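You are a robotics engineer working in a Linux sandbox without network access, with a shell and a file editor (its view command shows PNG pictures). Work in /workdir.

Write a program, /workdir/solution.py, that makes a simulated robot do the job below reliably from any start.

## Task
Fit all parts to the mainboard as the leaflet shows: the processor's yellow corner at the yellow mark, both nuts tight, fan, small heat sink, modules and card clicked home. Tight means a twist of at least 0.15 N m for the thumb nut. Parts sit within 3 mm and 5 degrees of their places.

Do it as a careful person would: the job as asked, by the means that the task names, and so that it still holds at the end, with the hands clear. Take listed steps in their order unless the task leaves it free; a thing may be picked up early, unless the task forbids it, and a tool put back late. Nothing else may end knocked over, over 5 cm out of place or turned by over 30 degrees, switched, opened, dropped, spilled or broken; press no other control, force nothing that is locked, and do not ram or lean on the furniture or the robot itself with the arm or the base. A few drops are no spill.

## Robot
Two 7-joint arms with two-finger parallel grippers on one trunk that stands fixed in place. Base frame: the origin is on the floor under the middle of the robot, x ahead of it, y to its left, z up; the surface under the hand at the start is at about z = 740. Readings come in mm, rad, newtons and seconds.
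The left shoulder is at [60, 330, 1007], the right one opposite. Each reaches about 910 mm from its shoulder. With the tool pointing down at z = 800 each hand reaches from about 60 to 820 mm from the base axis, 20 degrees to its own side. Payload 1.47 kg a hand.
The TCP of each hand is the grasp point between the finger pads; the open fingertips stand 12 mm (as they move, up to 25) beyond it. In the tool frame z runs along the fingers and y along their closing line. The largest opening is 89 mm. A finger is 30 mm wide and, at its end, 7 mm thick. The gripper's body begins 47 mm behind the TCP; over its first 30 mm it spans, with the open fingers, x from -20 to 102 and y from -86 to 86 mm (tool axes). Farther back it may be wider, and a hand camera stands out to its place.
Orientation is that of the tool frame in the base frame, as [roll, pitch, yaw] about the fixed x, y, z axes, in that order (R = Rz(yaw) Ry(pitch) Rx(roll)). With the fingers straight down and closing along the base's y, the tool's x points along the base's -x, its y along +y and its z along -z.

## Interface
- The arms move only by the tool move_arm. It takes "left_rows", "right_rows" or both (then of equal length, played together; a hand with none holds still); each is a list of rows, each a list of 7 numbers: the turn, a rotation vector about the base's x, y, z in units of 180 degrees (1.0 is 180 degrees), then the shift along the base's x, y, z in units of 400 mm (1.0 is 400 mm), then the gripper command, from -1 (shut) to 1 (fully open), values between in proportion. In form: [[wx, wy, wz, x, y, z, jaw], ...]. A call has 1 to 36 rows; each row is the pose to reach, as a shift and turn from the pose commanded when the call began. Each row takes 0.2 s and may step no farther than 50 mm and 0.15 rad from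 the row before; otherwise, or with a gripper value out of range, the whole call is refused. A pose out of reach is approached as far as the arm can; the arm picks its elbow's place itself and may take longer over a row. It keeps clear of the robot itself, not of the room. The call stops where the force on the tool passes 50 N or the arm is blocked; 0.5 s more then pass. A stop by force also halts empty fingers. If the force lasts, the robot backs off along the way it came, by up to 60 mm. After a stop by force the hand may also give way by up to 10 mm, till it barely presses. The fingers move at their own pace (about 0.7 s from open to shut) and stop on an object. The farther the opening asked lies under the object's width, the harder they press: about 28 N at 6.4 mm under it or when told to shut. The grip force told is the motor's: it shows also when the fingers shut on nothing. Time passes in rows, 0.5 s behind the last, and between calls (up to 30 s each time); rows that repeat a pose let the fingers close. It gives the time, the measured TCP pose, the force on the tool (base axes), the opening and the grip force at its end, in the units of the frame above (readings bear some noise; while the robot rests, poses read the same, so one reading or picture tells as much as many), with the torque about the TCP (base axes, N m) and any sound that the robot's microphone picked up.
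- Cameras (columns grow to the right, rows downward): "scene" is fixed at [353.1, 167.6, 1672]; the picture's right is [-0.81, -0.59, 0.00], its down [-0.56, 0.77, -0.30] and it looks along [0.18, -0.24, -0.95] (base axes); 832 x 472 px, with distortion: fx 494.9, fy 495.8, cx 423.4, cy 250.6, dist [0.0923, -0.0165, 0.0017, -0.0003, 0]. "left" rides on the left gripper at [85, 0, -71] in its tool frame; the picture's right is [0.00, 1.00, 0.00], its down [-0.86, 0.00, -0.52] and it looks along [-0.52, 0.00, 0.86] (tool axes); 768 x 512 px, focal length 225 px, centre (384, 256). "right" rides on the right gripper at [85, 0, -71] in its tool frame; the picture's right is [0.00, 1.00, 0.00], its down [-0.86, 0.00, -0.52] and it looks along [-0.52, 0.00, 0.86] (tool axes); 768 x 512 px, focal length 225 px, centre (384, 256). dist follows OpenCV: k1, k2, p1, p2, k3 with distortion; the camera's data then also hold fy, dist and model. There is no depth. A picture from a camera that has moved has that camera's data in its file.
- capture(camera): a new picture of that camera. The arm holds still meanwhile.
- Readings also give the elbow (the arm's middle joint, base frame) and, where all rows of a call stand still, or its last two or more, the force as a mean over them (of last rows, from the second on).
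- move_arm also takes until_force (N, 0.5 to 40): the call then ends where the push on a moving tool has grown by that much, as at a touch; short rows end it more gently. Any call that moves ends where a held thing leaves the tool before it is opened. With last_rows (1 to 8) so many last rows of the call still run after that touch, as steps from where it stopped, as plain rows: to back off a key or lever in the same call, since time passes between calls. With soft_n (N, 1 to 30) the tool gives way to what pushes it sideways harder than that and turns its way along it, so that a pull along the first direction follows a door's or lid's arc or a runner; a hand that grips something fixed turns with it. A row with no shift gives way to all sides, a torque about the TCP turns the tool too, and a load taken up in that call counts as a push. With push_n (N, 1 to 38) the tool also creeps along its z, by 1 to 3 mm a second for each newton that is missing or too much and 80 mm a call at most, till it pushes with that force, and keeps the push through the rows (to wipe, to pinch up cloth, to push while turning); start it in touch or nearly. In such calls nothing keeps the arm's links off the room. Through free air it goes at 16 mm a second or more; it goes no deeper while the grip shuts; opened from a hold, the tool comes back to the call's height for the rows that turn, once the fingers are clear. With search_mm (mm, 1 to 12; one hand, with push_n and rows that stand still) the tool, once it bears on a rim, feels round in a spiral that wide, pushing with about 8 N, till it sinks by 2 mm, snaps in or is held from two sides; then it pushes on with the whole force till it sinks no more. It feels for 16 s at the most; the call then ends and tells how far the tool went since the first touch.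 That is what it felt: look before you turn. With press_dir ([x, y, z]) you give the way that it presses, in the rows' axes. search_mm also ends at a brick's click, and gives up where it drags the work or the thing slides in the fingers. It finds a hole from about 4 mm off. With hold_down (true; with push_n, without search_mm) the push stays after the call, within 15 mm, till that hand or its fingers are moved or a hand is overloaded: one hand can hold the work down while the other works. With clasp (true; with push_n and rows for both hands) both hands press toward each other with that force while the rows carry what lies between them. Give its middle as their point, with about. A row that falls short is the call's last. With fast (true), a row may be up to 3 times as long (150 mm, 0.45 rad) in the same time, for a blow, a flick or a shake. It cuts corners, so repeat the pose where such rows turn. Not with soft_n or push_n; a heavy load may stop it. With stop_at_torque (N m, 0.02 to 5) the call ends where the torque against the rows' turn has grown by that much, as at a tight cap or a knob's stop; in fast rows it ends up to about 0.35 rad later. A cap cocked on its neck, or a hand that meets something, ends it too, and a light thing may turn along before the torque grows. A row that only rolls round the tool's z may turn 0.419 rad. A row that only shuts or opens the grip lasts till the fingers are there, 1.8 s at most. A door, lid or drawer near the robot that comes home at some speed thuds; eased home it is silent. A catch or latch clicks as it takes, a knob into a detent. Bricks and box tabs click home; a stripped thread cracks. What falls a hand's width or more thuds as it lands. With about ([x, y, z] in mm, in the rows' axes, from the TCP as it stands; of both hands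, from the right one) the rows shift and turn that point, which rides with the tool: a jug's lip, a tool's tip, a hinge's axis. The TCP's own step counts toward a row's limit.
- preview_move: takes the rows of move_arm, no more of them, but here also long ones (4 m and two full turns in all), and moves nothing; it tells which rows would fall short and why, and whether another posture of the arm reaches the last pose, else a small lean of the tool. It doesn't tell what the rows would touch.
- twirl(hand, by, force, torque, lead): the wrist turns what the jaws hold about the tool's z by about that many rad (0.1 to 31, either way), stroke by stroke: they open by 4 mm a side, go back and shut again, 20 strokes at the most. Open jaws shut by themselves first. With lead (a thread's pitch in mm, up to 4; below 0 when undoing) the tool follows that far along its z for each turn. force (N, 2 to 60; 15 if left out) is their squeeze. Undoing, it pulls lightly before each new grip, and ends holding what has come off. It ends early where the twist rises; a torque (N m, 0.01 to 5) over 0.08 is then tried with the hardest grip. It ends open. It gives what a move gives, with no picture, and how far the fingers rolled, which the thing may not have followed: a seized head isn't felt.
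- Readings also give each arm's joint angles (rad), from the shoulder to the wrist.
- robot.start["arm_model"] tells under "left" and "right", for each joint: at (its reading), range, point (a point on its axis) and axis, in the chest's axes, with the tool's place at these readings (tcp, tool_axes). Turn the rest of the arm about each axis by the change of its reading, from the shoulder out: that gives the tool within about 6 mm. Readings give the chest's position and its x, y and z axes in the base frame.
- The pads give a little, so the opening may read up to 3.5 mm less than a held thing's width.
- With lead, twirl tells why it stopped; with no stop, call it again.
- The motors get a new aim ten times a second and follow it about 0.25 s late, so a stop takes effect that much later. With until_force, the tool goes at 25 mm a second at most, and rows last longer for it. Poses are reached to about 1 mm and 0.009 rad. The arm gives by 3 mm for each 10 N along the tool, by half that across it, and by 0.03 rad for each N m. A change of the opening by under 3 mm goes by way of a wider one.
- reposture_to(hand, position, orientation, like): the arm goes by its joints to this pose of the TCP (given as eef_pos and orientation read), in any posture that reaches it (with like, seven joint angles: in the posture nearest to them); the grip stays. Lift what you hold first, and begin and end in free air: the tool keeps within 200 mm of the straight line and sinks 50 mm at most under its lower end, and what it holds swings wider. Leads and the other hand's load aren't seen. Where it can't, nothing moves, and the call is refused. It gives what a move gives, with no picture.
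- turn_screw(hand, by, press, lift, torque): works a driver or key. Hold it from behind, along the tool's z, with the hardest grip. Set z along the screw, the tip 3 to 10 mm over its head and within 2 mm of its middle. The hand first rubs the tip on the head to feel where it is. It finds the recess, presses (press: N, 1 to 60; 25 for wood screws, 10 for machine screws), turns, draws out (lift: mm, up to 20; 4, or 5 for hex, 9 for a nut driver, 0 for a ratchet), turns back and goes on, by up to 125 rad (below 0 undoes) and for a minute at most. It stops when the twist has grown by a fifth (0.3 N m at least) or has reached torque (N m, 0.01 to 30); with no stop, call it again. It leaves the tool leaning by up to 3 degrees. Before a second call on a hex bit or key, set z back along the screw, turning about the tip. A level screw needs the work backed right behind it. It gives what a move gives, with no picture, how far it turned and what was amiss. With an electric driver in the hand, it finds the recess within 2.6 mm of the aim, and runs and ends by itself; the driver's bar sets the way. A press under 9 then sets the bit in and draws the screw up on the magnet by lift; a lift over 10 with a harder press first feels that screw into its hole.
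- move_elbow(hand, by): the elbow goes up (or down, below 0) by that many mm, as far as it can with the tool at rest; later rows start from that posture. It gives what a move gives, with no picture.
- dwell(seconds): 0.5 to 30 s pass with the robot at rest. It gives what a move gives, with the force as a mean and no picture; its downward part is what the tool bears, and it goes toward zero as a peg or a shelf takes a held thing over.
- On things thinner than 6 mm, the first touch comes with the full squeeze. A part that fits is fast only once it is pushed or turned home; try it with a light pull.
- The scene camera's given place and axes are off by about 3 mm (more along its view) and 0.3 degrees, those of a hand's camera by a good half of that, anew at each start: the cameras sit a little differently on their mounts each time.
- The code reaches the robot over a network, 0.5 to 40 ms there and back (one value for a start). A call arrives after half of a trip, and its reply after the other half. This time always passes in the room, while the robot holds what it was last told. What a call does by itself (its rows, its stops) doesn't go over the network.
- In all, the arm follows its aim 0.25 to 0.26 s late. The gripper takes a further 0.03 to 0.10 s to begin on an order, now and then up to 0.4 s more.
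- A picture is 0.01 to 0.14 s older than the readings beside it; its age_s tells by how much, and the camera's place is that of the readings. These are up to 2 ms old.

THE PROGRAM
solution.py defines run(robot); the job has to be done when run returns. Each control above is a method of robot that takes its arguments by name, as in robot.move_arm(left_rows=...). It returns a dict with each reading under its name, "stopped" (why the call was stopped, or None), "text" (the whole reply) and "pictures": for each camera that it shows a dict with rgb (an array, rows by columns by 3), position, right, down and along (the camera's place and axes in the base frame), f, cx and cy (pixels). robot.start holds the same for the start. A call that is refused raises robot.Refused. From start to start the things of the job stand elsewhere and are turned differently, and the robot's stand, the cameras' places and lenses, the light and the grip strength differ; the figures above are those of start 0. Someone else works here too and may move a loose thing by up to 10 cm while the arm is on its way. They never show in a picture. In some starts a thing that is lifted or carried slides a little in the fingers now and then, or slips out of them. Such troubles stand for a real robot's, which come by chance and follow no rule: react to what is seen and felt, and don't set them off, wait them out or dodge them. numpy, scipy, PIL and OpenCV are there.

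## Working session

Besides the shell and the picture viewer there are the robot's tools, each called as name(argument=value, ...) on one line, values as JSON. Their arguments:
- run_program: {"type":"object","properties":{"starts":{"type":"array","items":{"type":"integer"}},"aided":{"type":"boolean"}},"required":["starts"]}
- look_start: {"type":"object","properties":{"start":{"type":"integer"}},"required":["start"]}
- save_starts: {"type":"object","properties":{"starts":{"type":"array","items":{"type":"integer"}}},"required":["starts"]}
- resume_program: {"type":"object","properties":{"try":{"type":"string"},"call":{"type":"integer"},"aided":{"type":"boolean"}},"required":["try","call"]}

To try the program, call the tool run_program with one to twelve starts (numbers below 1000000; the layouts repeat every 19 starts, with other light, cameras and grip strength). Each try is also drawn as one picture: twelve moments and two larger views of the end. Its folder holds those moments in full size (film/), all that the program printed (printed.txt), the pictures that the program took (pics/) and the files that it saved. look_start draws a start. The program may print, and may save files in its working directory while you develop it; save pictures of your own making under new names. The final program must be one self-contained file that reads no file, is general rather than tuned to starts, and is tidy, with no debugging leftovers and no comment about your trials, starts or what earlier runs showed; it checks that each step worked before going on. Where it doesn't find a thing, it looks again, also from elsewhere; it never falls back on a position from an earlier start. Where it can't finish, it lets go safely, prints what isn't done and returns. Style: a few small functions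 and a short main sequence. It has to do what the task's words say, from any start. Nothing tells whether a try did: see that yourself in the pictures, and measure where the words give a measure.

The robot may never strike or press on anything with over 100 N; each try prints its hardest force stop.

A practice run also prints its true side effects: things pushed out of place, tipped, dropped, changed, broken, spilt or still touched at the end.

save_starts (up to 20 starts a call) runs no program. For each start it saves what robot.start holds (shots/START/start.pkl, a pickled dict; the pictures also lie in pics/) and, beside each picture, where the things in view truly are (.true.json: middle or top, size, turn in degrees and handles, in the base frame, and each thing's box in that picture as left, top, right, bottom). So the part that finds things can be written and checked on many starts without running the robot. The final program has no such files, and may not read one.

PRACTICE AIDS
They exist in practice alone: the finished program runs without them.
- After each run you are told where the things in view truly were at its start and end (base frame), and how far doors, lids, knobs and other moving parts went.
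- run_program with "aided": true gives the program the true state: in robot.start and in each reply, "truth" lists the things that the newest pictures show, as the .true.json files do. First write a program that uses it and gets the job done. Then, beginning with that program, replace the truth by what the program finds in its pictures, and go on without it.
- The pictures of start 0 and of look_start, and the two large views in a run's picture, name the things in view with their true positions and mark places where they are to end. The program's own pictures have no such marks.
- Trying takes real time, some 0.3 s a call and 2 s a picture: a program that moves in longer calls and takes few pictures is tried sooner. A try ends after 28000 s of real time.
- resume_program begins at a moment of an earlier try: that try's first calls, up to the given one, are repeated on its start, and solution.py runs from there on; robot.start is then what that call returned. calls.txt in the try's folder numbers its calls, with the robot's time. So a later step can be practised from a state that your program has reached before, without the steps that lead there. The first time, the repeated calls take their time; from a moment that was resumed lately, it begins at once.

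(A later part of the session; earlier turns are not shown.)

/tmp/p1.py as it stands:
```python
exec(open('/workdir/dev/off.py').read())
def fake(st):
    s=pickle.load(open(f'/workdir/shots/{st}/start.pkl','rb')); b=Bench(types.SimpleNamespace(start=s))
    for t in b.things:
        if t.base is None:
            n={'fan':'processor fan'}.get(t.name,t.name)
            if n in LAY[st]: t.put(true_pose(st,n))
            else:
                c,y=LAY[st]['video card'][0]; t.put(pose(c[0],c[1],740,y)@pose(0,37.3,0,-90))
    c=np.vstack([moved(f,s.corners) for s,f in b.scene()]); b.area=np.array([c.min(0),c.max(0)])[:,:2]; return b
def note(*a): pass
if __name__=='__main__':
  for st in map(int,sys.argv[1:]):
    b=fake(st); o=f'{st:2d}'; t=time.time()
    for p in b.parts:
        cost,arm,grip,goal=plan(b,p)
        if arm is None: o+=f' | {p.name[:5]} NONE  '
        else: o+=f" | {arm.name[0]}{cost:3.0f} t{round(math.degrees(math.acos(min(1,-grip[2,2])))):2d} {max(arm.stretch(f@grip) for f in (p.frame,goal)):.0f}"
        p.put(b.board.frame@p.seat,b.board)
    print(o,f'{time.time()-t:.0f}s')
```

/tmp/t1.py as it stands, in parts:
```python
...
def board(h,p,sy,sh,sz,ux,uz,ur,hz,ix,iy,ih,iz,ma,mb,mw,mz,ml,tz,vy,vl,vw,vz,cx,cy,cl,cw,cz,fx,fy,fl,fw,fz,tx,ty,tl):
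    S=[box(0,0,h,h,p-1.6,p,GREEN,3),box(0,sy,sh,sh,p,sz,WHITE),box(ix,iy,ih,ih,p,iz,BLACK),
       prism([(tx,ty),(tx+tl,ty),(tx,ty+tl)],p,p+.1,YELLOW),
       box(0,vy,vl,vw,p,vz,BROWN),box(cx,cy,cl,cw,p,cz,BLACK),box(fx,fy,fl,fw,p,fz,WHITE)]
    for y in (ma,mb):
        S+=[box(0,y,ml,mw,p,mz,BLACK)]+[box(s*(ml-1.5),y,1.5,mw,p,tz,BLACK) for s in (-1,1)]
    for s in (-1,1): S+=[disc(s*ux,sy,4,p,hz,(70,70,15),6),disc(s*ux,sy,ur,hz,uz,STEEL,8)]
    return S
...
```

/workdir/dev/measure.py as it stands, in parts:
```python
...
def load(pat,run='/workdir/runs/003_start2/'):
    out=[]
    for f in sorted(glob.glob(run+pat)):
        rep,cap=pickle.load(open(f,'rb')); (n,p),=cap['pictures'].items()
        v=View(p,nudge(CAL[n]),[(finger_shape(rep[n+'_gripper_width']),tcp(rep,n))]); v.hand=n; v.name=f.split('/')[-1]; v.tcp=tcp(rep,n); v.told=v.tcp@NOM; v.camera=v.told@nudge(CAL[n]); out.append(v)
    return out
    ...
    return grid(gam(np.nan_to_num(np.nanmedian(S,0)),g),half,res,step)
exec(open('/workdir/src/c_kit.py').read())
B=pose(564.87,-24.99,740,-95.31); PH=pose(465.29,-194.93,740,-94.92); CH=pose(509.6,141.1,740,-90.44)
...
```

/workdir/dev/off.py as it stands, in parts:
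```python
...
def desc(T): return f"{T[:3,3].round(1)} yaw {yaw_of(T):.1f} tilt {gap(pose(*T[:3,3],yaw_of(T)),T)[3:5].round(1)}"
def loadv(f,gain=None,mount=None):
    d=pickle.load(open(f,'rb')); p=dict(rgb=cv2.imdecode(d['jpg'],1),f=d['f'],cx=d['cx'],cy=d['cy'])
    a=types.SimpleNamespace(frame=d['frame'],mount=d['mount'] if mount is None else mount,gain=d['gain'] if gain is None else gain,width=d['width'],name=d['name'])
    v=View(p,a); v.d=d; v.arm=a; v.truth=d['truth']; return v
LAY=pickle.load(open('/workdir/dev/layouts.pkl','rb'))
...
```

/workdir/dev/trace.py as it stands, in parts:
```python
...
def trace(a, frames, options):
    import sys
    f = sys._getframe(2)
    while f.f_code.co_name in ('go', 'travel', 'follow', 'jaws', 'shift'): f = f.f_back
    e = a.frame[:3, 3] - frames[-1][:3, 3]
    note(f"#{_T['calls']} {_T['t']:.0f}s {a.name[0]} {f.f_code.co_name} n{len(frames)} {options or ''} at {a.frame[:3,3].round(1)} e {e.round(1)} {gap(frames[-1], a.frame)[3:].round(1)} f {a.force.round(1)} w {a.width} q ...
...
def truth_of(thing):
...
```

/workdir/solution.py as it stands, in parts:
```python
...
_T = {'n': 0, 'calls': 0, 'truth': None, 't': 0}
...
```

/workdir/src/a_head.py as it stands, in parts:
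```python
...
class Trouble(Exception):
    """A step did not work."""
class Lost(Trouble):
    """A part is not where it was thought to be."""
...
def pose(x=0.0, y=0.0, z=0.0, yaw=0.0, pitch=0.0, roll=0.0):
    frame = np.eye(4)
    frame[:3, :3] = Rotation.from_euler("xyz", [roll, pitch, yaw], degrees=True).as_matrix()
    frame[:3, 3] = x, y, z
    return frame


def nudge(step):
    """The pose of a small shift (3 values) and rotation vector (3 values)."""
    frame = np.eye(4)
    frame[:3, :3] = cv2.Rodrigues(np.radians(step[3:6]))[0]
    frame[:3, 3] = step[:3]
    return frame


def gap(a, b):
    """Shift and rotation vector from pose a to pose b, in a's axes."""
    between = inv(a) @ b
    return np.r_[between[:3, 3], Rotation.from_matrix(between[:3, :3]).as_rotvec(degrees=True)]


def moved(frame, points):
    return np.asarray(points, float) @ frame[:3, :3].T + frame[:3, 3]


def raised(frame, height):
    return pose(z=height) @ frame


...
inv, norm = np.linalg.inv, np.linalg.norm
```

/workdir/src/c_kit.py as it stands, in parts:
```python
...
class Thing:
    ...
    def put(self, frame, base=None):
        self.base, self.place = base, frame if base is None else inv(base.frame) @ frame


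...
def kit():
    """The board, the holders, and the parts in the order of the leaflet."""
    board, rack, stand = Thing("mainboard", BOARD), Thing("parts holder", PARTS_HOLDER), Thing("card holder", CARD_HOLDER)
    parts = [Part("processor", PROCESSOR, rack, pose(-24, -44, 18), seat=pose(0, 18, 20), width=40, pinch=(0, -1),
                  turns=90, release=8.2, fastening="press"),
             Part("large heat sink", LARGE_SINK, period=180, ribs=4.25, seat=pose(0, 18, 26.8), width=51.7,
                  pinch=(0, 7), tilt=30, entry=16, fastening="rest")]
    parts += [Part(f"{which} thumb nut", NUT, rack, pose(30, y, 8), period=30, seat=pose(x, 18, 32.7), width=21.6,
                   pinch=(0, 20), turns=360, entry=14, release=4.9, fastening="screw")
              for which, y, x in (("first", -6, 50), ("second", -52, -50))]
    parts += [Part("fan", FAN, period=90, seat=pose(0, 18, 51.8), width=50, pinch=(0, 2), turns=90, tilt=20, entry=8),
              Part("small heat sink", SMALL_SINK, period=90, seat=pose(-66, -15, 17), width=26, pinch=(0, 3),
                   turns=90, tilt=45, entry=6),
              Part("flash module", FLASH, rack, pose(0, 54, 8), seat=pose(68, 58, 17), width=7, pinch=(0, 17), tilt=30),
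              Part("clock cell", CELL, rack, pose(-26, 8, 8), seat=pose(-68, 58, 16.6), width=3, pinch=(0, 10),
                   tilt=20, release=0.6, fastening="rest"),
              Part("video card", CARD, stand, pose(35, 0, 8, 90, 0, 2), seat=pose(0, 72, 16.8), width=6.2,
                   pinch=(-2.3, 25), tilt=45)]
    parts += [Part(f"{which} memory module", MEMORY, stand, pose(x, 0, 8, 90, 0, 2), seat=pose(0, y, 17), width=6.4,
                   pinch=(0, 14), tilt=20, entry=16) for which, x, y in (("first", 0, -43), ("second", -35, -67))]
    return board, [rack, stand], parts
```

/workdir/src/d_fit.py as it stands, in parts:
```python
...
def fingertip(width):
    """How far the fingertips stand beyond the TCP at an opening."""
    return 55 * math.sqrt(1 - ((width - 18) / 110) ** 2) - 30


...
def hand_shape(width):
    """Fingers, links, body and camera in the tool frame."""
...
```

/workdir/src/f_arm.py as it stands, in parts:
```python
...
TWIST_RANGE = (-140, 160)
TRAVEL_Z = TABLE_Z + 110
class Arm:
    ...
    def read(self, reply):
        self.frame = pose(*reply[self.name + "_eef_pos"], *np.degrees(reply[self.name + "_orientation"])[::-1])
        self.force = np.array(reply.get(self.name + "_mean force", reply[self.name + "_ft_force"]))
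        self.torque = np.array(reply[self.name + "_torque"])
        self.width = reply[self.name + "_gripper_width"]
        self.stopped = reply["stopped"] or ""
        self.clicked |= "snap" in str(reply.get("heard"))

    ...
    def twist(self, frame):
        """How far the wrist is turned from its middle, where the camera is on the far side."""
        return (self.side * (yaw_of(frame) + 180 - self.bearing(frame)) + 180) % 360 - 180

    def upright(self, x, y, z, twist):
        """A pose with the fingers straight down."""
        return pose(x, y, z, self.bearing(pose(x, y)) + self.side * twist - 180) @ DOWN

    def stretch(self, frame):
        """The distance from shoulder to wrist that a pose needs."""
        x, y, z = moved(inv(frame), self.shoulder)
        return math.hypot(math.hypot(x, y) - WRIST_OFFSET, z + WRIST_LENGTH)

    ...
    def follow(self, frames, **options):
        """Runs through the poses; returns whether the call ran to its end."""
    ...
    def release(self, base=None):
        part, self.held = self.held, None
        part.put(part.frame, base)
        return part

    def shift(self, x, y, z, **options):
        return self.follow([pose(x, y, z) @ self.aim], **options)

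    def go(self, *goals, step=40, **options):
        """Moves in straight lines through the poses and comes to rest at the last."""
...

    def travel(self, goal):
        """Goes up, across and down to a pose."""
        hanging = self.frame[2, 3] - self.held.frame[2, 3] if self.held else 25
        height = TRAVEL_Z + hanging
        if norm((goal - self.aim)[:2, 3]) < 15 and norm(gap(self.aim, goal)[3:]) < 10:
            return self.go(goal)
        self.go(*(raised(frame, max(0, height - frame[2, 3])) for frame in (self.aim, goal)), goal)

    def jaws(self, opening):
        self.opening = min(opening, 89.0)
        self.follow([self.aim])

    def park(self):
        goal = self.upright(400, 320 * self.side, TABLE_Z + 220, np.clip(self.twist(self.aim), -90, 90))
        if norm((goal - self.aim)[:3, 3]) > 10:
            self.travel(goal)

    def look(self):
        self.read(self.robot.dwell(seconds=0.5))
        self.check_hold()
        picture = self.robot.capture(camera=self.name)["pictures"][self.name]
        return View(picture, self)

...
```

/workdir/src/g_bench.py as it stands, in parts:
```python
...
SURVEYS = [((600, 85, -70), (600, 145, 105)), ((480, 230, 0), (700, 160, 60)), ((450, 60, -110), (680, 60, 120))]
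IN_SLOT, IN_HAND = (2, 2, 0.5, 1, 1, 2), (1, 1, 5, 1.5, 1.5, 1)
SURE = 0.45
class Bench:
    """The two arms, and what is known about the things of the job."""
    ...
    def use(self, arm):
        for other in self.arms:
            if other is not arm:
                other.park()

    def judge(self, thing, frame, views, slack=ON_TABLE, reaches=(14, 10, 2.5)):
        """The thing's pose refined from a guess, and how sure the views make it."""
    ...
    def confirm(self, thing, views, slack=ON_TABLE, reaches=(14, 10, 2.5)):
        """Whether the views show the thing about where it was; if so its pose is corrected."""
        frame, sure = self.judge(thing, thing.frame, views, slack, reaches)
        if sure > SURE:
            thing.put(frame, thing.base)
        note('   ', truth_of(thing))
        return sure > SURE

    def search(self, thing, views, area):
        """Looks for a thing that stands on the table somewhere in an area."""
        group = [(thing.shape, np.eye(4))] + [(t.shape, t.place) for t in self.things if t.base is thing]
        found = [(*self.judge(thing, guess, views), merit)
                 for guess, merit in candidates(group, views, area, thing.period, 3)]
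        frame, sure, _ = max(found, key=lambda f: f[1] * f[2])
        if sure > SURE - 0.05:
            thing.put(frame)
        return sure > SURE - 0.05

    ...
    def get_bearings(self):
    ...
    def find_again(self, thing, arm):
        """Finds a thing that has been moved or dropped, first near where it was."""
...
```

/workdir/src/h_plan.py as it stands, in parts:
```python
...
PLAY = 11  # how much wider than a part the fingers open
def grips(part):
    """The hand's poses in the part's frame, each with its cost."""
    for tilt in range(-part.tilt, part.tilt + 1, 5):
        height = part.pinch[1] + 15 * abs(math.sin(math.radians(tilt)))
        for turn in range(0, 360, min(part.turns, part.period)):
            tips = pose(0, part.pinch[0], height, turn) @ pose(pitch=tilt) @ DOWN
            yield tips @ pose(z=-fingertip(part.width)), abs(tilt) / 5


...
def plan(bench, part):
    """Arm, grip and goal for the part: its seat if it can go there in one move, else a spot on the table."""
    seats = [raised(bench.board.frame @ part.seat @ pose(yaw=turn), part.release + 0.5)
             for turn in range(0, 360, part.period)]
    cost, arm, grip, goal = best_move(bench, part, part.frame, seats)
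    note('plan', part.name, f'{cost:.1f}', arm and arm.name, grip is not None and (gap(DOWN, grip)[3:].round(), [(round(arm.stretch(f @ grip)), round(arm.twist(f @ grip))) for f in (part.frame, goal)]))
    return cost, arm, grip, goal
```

```bash
cd /workdir; python3 - <<'E'
import re
p='src/f_arm.py'; s=open(p).read()
s=s.replace('''    def travel(self, goal):
        """Goes up, across and down to a pose."""
        hanging = self.frame[2, 3] - self.held.frame[2, 3] if self.held else 25
        height = TRAVEL_Z + hanging
        if norm((goal - self.aim)[:2, 3]) < 15 and norm(gap(self.aim, goal)[3:]) < 10:
            return self.go(goal)
        self.go(*(raised(frame, max(0, height - frame[2, 3])) for frame in (self.aim, goal)), goal)
''','''    def aloft(self, frame):
        """The pose, raised until the hand and what it holds pass over everything."""
        corners = hand_shape(0).corners
        if self.held:
            corners = np.vstack([corners, moved(self.held.place, self.held.shape.corners)])
        return raised(frame, max(0, TRAVEL_Z - moved(frame, corners)[:, 2].min()))

    def travel(self, goal):
        """Goes up, across and down to a pose."""
        if norm((goal - self.aim)[:2, 3]) < 15 and norm(gap(self.aim, goal)[3:]) < 10:
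            return self.go(goal)
        self.go(self.aloft(self.aim), self.aloft(goal), goal)

    def roll(self, angle, **options):
        """Turns the hand about its fingers, clockwise from behind."""
        shares = np.linspace(0, 1, math.ceil(abs(angle) / 23) + 1)[1:]
        return self.follow([self.aim @ pose(yaw=share * angle) for share in shares], **options)

    def unload(self, force=0.0):
        """Backs off until the hand presses down with no more than about this force."""
        for _ in range(5):
            excess = self.force - (0, 0, min(force, self.force[2]))
            if norm(excess) > 2.5:
                self.shift(*(excess * (0.08, 0.08, 0.3)))
''')
open(p,'w').write(s)
p='src/c_kit.py'; s=open(p).read()
s=s.replace('pinch=(0, 20), turns=360, entry=14','pinch=(0, 20), turns=30, tilt=20, entry=14').replace('width=26, pinch=(0, 3)','width=26, pinch=(0, 5)')
open(p,'w').write(s)
p='src/h_plan.py'; s=open(p).read()
s=s.replace('range(0, 360, min(part.turns, part.period))','range(0, 360, part.turns)')
s=s.replace('''    return cost, arm, grip, goal''','''    if arm is None:
        raise Trouble(f"neither arm can carry the {part.name} to its place")
    return arm, grip, inv(bench.board.frame) @ goal''')
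open(p,'w').write(s)
p='src/g_bench.py'; s=open(p).read()
s=s.replace("IN_SLOT, IN_HAND = (2, 2, 0.5, 1, 1, 2), (1, 1, 5, 1.5, 1.5, 1)","IN_SLOT, IN_HAND = (1, 1, 0.5, 1, 1, 1), (1, 0.2, 5, 0.3, 2, 0.3)")
s=s.replace('''    def search(self''','''    def see(self, part, views):
        """Whether the views show a part about where it was, on the table or on its base."""
        if part.base is None:
            return self.confirm(part, views)
        return self.confirm(part.base, views) and (self.confirm(part, views, IN_SLOT, (4, 2.5)) or part.fastening == "screw")

    def see_held(self, arm, view):
        """Measures how far the held part has slid in the fingers."""
        part = arm.held
        slack = np.sqrt(np.kron(np.eye(2), np.square(part.place[:3, :3].T)) @ np.square(IN_HAND))
        guesses = [arm.frame @ pose(z=slide) @ part.place for slide in (0, 4)]
        found = [self.judge(part, guess, [view], slack, (6, 2.5)) for guess in guesses]
        frame, sure = found[int(found[1][1] > found[0][1] + 0.05)]
        if sure > SURE:
            part.put(frame, arm)
        note('   held', truth_of(part))

    def search(self''')
open(p,'w').write(s)
E
cat > src/i_job.py <<'E'


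# ---------------------------------------------------------------- carrying

HOVER = 45


def approach(bench, part):
    """Plans the part's move, and hovers over it until a look confirms where it is."""
    for _ in range(5):
        arm, grip, goal = plan(bench, part)
        bench.use(arm)
        expected, arm.opening = part.frame @ grip, part.width + PLAY
        arm.travel(raised(expected, HOVER))
        if not bench.see(part, [arm.look()]):
            bench.find_again(part, arm)
        elif norm(gap(expected, part.frame @ grip)) < 8:
            return arm, grip, goal
    raise Trouble(f"the {part.name} cannot be made out")


def pick(arm, part, grip):
    """Grips the part and draws it straight up."""
    hand = part.frame @ grip
    arm.go(raised(hand, 25))
    if arm.go(hand, step=4, until_force=5):
        error = gap(arm.frame, hand)
        arm.jaws(0)
        if abs(arm.width - part.width) < 2.5:
            part.put(arm.frame @ nudge(error * (1, 0, 1, 0, 1, 0)) @ inv(grip), arm)
            arm.held = part
            return arm.go(raised(arm.aim, 20), step=5)
    let_go(arm, part.width + PLAY)
    raise Lost(f"the fingers missed the {part.name}")


def let_go(arm, opening):
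    arm.unload()
    arm.jaws(opening)
    arm.go(raised(arm.aim, HOVER), step=10)


def line_up(bench, arm, goal, height):
    """Holds the part over its goal on the board, and measures board and part afresh."""
    for _ in range(4):
        expected = bench.board.frame @ goal @ inv(arm.held.place)
        arm.travel(raised(expected, height))
        view = arm.look()
        bench.see_held(arm, view)
        if not bench.confirm(bench.board, [view]):
            bench.find_again(bench.board, arm)
        elif norm(gap(expected, bench.board.frame @ goal @ inv(arm.held.place))) < 8:
            return
    raise Trouble("the mainboard cannot be made out")


def press(arm, goal, limit):
    """Pushes the held part down in line with its goal, until it clicks, resists or strays."""
    for _ in range(25):
        error = (goal - arm.held.frame)[:3, 3]
        note('      rel', gap(goal, arm.held.frame).round(1))
        if arm.clicked or arm.force[2] > limit or norm(error[:2]) > 2.5 or error[2] > 6:
            return
        arm.shift(*(0.5 * error[:2] + 0.06 * arm.force[:2]), -1.2)


def insert(arm, goal):
    """Lowers the held part to its goal; returns whether it got home."""
    part, arm.clicked = arm.held, False
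    clicks = part.fastening == "click"
    arm.go(raised(goal, part.entry + 2 - part.release) @ inv(part.place), step=5, until_force=4)
    arm.go(raised(goal, -1) @ inv(part.place), step=1.5, until_force=3)
    for _ in range(3):
        if part.fastening != "press":
            press(arm, goal, 20 if clicks else 4)
        error = gap(goal, part.frame)
        if arm.clicked or not clicks and error[2] < 1.5 or norm(error[:2]) > 2.5:
            break
        arm.unload(5)
        arm.follow([pose(*goal[:3, 0] * along) @ arm.aim for along in (1.2, 2.4, 0, -1.2, -2.4, 0)])
    note('RESULT insert', part.name, error.round(1), arm.clicked)
    return arm.clicked if clicks else error[2] < 1.5 and norm(error[:2]) < 2.5


def place(bench, arm, goal):
    """Sets the held part into its place on the board and lets go of it."""
    part = arm.held
    line_up(bench, arm, goal, 75)
    for _ in range(6):
        line_up(bench, arm, goal, part.entry + 10)
        home = insert(arm, bench.board.frame @ goal)
        if home:
            arm.release().put(bench.board.frame @ raised(goal, -part.release), bench.board)
            return let_go(arm, part.width + PLAY - 4)
        arm.unload()
        arm.go(raised(arm.aim, 25), step=5)
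    raise Trouble(f"the {part.name} does not go in")


def press_down(bench, arm, part):
    """Presses on the top of a part with the shut fingers; returns how far it stands proud."""
    top = part.frame @ pose(z=part.shape.high[2])
    hand = arm.upright(*raised(top, fingertip(0))[:3, 3], arm.twist(arm.aim))
    arm.opening = 0
    arm.travel(raised(hand, 15))
    arm.go(raised(hand, -2), step=1.5, until_force=3)
    for _ in range(8):
        if arm.force[2] < 10:
            arm.shift(0, 0, -1.2)
    proud = (arm.frame - hand)[2, 3]
    note('RESULT press_down', part.name, round(proud, 1))
    arm.unload()
    arm.go(raised(hand, HOVER), step=10)
    return proud


def install(bench, part):
    """Carries a part to the board, again and again if need be, until it is seen to be there."""
    for _ in range(6):
        note('=====', part.name)
        arm, grip, goal = approach(bench, part)
        try:
            pick(arm, part, grip)
            place(bench, arm, goal)
            if part.fastening == "press":
                press_down(bench, arm, part)
            if bench.see(part, [arm.look()]):
                return
            note('RESULT unconfirmed', part.name)
            return
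        except Lost as lost:
            note('RESULT lost', lost)
            bench.find_again(part, arm)
    raise Trouble(f"the {part.name} keeps getting lost")


# ---------------------------------------------------------------- nuts

def twist_tight(arm):
    """Twists on in short steps; returns whether the nut resists well over the twist asked for."""
    firm = 0
    for _ in range(12):
        firm += not arm.roll(12, stop_at_torque=0.3) or arm.torque[2] > 0.19
        note('      torque', arm.torque)
        if firm == 3:
            break
    return firm == 3


def screw(bench, nut, strokes):
    """Turns a nut down by so many strokes at most; returns whether it is tight."""
    note('=====', 'screw', nut.name)
    arm = min(bench.arms, key=lambda a: a.stretch(a.upright(*nut.frame[:3, 3], 0)))
    first, last = TWIST_RANGE[::-arm.side]

    def around_nut():
        return arm.upright(*moved(bench.board.frame @ nut.seat, (0, 0, 23.8 + fingertip(nut.width))), first)

    bench.use(arm)
    arm.opening = nut.width + PLAY
    arm.travel(raised(around_nut(), HOVER))
    if not bench.confirm(bench.board, [arm.look()]):
        bench.find_again(bench.board, arm)
        arm.travel(raised(around_nut(), HOVER))
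    resists = tight = False
    for _ in range(strokes):
        if not arm.go(around_nut(), step=4, until_force=6):
            break
        arm.jaws(0)
        if abs(arm.width - nut.width) > 2.5:
            break
        tight = resists and twist_tight(arm)
        resists = not (resists or arm.roll(abs(last - first), stop_at_torque=0.15))
        arm.jaws(nut.width + PLAY)
        if tight:
            break
        arm.roll(arm.side * ((arm.twist(arm.aim) - first) * arm.side % 360 * arm.side) * 1.0 if False else -((arm.side * (first - arm.twist(arm.aim)) + 20) % 360 - 20))
    let_go(arm, nut.width + PLAY)
    note('RESULT screw', nut.name, tight)
    return tight


def tighten(bench, nuts):
    """Runs both nuts down, then tightens them in turn."""
    screw(bench, nuts[0], 6)
    for nut in nuts[::-1] + nuts[1:]:
        if not screw(bench, nut, 14) and not screw(bench, nut, 6):
            raise Trouble(f"the {nut.name} does not come tight")


# ---------------------------------------------------------------- the job

def run(robot):
    bench = Bench(robot)
    _T['bench'] = bench
    nuts = [part for part in bench.parts if part.fastening == "screw"]
    to_do = list(bench.parts)
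    try:
        bench.get_bearings()
        for part in bench.parts:
            install(bench, part)
            if part is nuts[-1]:
                tighten(bench, nuts)
            to_do.remove(part)
    except (Trouble, robot.Refused) as trouble:
        print(f"Stopped, because {trouble}. Not done:", ", ".join(part.name for part in to_do))
        note('RESULT stopped', trouble)
    for arm in bench.arms:
        arm.park()
E
sed -i 's/        arm.roll(arm.side \* ((arm.twist.*$/        arm.roll(20 - (arm.side * (first - arm.twist(arm.aim)) + 20) % 360)/' src/i_job.py; grep -n 'arm.roll(20' src/i_job.py
python3 - <<'E'
s=open('/tmp/p1.py').read()
s=s.replace("""            else:
                c,y=LAY""","""            elif n=='parts holder':
                c,y=LAY[st]['processor'][0]; t.put(pose(c[0],c[1],740,y)@pose(24,44))
            else:
                c,y=LAY""").replace("cost,arm,grip,goal=plan(b,p)\n","arm,grip,goal=plan(b,p); goal=b.board.frame@goal; cost=0\n")
open('/tmp/p1.py','w').write(s)
E
export OMP_NUM_THREADS=1; python3 /tmp/p1.py 16 17 0 1 2
```

```text
177:        arm.roll(20 - (arm.side * (first - arm.twist(arm.aim)) + 20) % 360)
16 | r  0 t 0 573 | r  0 t 0 574 | r  0 t 0 547 | r  0 t 0 607 | l  0 t 0 569 | l  0 t10 461 | r  0 t 0 569 | l  0 t 0 567 | l  0 t 0 603 | l  0 t 0 500 | l  0 t 0 479 13s
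17 | r  0 t 0 638 | r  0 t10 636 | r  0 t 0 620 | r  0 t 5 639 | l  0 t10 628 | l  0 t30 635 | r  0 t 5 642 | l  0 t20 644 | l  0 t45 649 | l  0 t 0 614 | l  0 t 0 594 6s
 0 | r  0 t 0 458 | r  0 t 0 535 | r  0 t 0 506 | r  0 t 0 418 | l  0 t 0 613 | r  0 t10 605 | r  0 t 0 538 | r  0 t 0 421 | l  0 t 0 438 | l  0 t 0 520 | l  0 t 0 539 9s
 1 | r  0 t 0 510 | r  0 t 0 537 | r  0 t 0 491 | r  0 t 0 538 | l  0 t 0 543 | l  0 t15 629 | r  0 t 0 519 | r  0 t 0 579 | l  0 t 0 579 | l  0 t 0 491 | l  0 t 0 473 10s
 2 | r  0 t 0 530 | r  0 t 0 530 | r  0 t 0 505 | r  0 t 0 562 | l  0 t 0 612 | l  0 t20 526 | r  0 t 0 529 | r  0 t 0 602 | l  0 t 0 604 | l  0 t 0 506 | l  0 t 0 486 12s
```

```bash
cd /workdir; sed -i 's/        arm.roll(20 - (arm.side.*$/        arm.roll(arm.side * (arm.twist(arm.aim) - first))/' src/i_job.py; sed -i 's|np.linspace(0, 1, math.ceil(abs(angle) / 23) + 1)\[1:\]|np.linspace(0, 1, int(abs(angle) / 23.2) + 2)[1:]|' src/f_arm.py
cat > /tmp/g1.py <<'E'
exec(open('/workdir/dev/off.py').read())
def truth_of(t): return ''
st=int(sys.argv[1])
s=pickle.load(open(f'/workdir/shots/{st}/start.pkl','rb')); b=Bench(types.SimpleNamespace(start=s))
fs=sorted(glob.glob(f'/workdir/runs/009_start{st}/v*.pkl'))
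def mk(arm,i):
    v=loadv(fs[i],gain=arm.gain,mount=arm.mount); return v
seq={'right':iter([0,1,2,3,4]),'left':iter([5,6,7,8,9])}
for a in b.arms:
    a.park=lambda:None
    a.look_at=(lambda a:lambda *x: mk(a,next(seq[a.name])))(a)
t=time.time(); b.get_bearings(); print(time.time()-t)
for t in b.things:
    if t.base is None: print(t.name,desc(t.frame),LAY[st].get({'fan':'processor fan'}.get(t.name,t.name)))
E
export OMP_NUM_THREADS=1; python3 /tmp/g1.py 3 2>&1 | tail -32
```

```text
  judge mainboard [621.7 -76.5 738.2] yaw -96.3 tilt [-0. -0.] moved [-0.6  0.6 -1.8 -0.  -0.  -0.3] edges 0.80 like 0.64
  judge mainboard [651.2 -61.6 739.8] yaw 147.3 tilt [-0. -0.] moved [-4.1  0.5 -0.2 -0.  -0.  -0.7] edges 0.11 like 0.37
  judge mainboard [619.9 -94.4 738.8] yaw -6.2 tilt [-0.  0.] moved [-1.6  3.4 -1.2 -0.   0.   1.8] edges 0.18 like 0.35
  judge parts holder [ 512.3 -272.   739.6] yaw -113.2 tilt [0. 0.] moved [ 3.   0.7 -0.4  0.   0.   1.8] edges 0.75 like 0.84
  judge parts holder [ 549.1 -255.8  740. ] yaw 156.8 tilt [0. 0.] moved [5.7 1.9 0.  0.  0.  6.8] edges 0.21 like 0.50
  judge parts holder [ 526.8 -242.5  740. ] yaw -65.5 tilt [-0.  0.] moved [ 2.7 -2.5 -0.  -0.   0.  -0.5] edges 0.12 like 0.49
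  judge card holder [534.3  98.9 739.7] yaw -97.8 tilt [ 0. -0.] moved [-1.9  0.  -0.3  0.  -0.   2.2] edges 0.75 like 0.78
  judge card holder [538.1 126.6 739.8] yaw 82.2 tilt [-0. -0.] moved [-4.7  7.2 -0.2 -0.  -0.   2.2] edges 0.36 like 0.56
  judge card holder [ 513.8 -301.4  740. ] yaw 99.3 tilt [-0.  0.] moved [-11.9  -1.7  -0.   -0.    0.   -0.7] edges 0.16 like 0.70
  judge large heat sink [ 753.6 -248.   740.4] yaw 47.4 tilt [-0. -0.] moved [ 2.6  1.5  0.4 -0.  -0.  -1.6] edges 0.65 like 0.77
  judge large heat sink [ 764.1 -268.1  740. ] yaw 107.1 tilt [0. 0.] moved [-1.3 -8.1  0.   0.   0.   2.1] edges 0.18 like 0.66
  judge large heat sink [ 736.8 -273.9  740. ] yaw 154.7 tilt [-0. -0.] moved [-8.9  2.1 -0.  -0.  -0.  -6.3] edges 0.19 like 0.56
  judge fan [691.4  75.7 739.6] yaw 30.9 tilt [0. 0.] moved [ 0.9 -1.1 -0.4  0.   0.  -9.1] edges 0.85 like 0.76
  judge fan [ 564.8 -267.3  740. ] yaw 66.7 tilt [0. 0.] moved [ -7.6   0.9  -0.    0.    0.  -13.3] edges 0.41 like 0.62
  judge fan [ 503.  -291.6  740. ] yaw 9.6 tilt [0. 0.] moved [ 4.1 -5.4  0.   0.   0.  -0.4] edges 0.09 like 0.61
  judge small heat sink [769.4  16.  739.9] yaw 26.7 tilt [-0. -0.] moved [ 4.4 -0.8 -0.1 -0.  -0.  16.7] edges 0.80 like 0.61
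  judge small heat sink [558.9 424.3 740. ] yaw -1.4 tilt [-0.  0.] moved [ 0.9  3.3  0.  -0.   0.  -1.4] edges 0.65 like 0.81
  judge small heat sink [ 632.3 -375.2  740. ] yaw 25.8 tilt [0. 0.] moved [-1.2 -0.7 -0.   0.   0.  -4.2] edges 0.43 like 0.29
  calibrate left [ 0.02 -1.43  0.31 -0.14  0.11 -0.34] 0.79 [622.2 -76.2 738.2] yaw -96.0 tilt [-0. -0.]
  calibrate right [ 0.13 -0.24 -1.43 -0.12 -0.12 -0.05] 0.77 [621.5 -76.4 738.2] yaw -96.2 tilt [-0. -0.]
21.025177240371704
mainboard [621.5 -76.4 738.2] yaw -96.2 tilt [-0. -0.] [(array([622., -76., 762.]), -96.0)]
parts holder [ 512.3 -272.   739.6] yaw -113.2 tilt [0. 0.] [(array([ 513., -273.,  751.]), -113.0)]
card holder [534.3  98.9 739.7] yaw -97.8 tilt [ 0. -0.] [(array([534.,  99., 749.]), -98.0)]
large heat sink [ 753.6 -248.   740.4] yaw 47.4 tilt [-0. -0.] [(array([ 754., -252.,  755.]), 47.0)]
fan [691.4  75.7 739.6] yaw 30.9 tilt [0. 0.] [(array([692.,  77., 747.]), -149.0)]
small heat sink [769.4  16.  739.9] yaw 26.7 tilt [-0. -0.] [(array([770.,  16., 749.]), 117.0)]
```

```bash
cd /workdir; sed -i 's/^ON_TABLE = .*/ON_TABLE = (8, 8, 0.001, 0.001, 0.001, 8)/' src/d_fit.py; export OMP_NUM_THREADS=1; python3 /tmp/g1.py 3 2>&1 | tail -9; cat > dev/build.sh <<'E'
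#!/bin/sh
cd /workdir; cat src/*.py dev/trace.py $1 > solution.py; python3 -m py_compile solution.py && wc -l solution.py
E
chmod +x dev/build.sh; dev/build.sh
```

```text
  calibrate left [ 0.01 -0.53 -1.23 -0.15  0.11 -0.32] 0.79 [622.2 -76.2 740. ] yaw -96.0 tilt [-0. -0.]
  calibrate right [ 0.12  0.68 -2.96 -0.12 -0.12 -0.05] 0.77 [621.5 -76.4 740. ] yaw -96.2 tilt [-0. -0.]
25.219067811965942
mainboard [621.5 -76.4 740. ] yaw -96.2 tilt [-0. -0.] [(array([622., -76., 762.]), -96.0)]
parts holder [ 511.8 -271.8  740. ] yaw -113.2 tilt [0. 0.] [(array([ 513., -273.,  751.]), -113.0)]
card holder [534.3  98.9 740. ] yaw -97.8 tilt [ 0. -0.] [(array([534.,  99., 749.]), -98.0)]
large heat sink [ 753.7 -248.1  740. ] yaw 47.4 tilt [-0. -0.] [(array([ 754., -252.,  755.]), 47.0)]
fan [691.3  75.7 740. ] yaw 30.9 tilt [0. 0.] [(array([692.,  77., 747.]), -149.0)]
small heat sink [769.4  16.  740. ] yaw 26.8 tilt [-0. -0.] [(array([770.,  16., 749.]), 117.0)]
1108 solution.py
```

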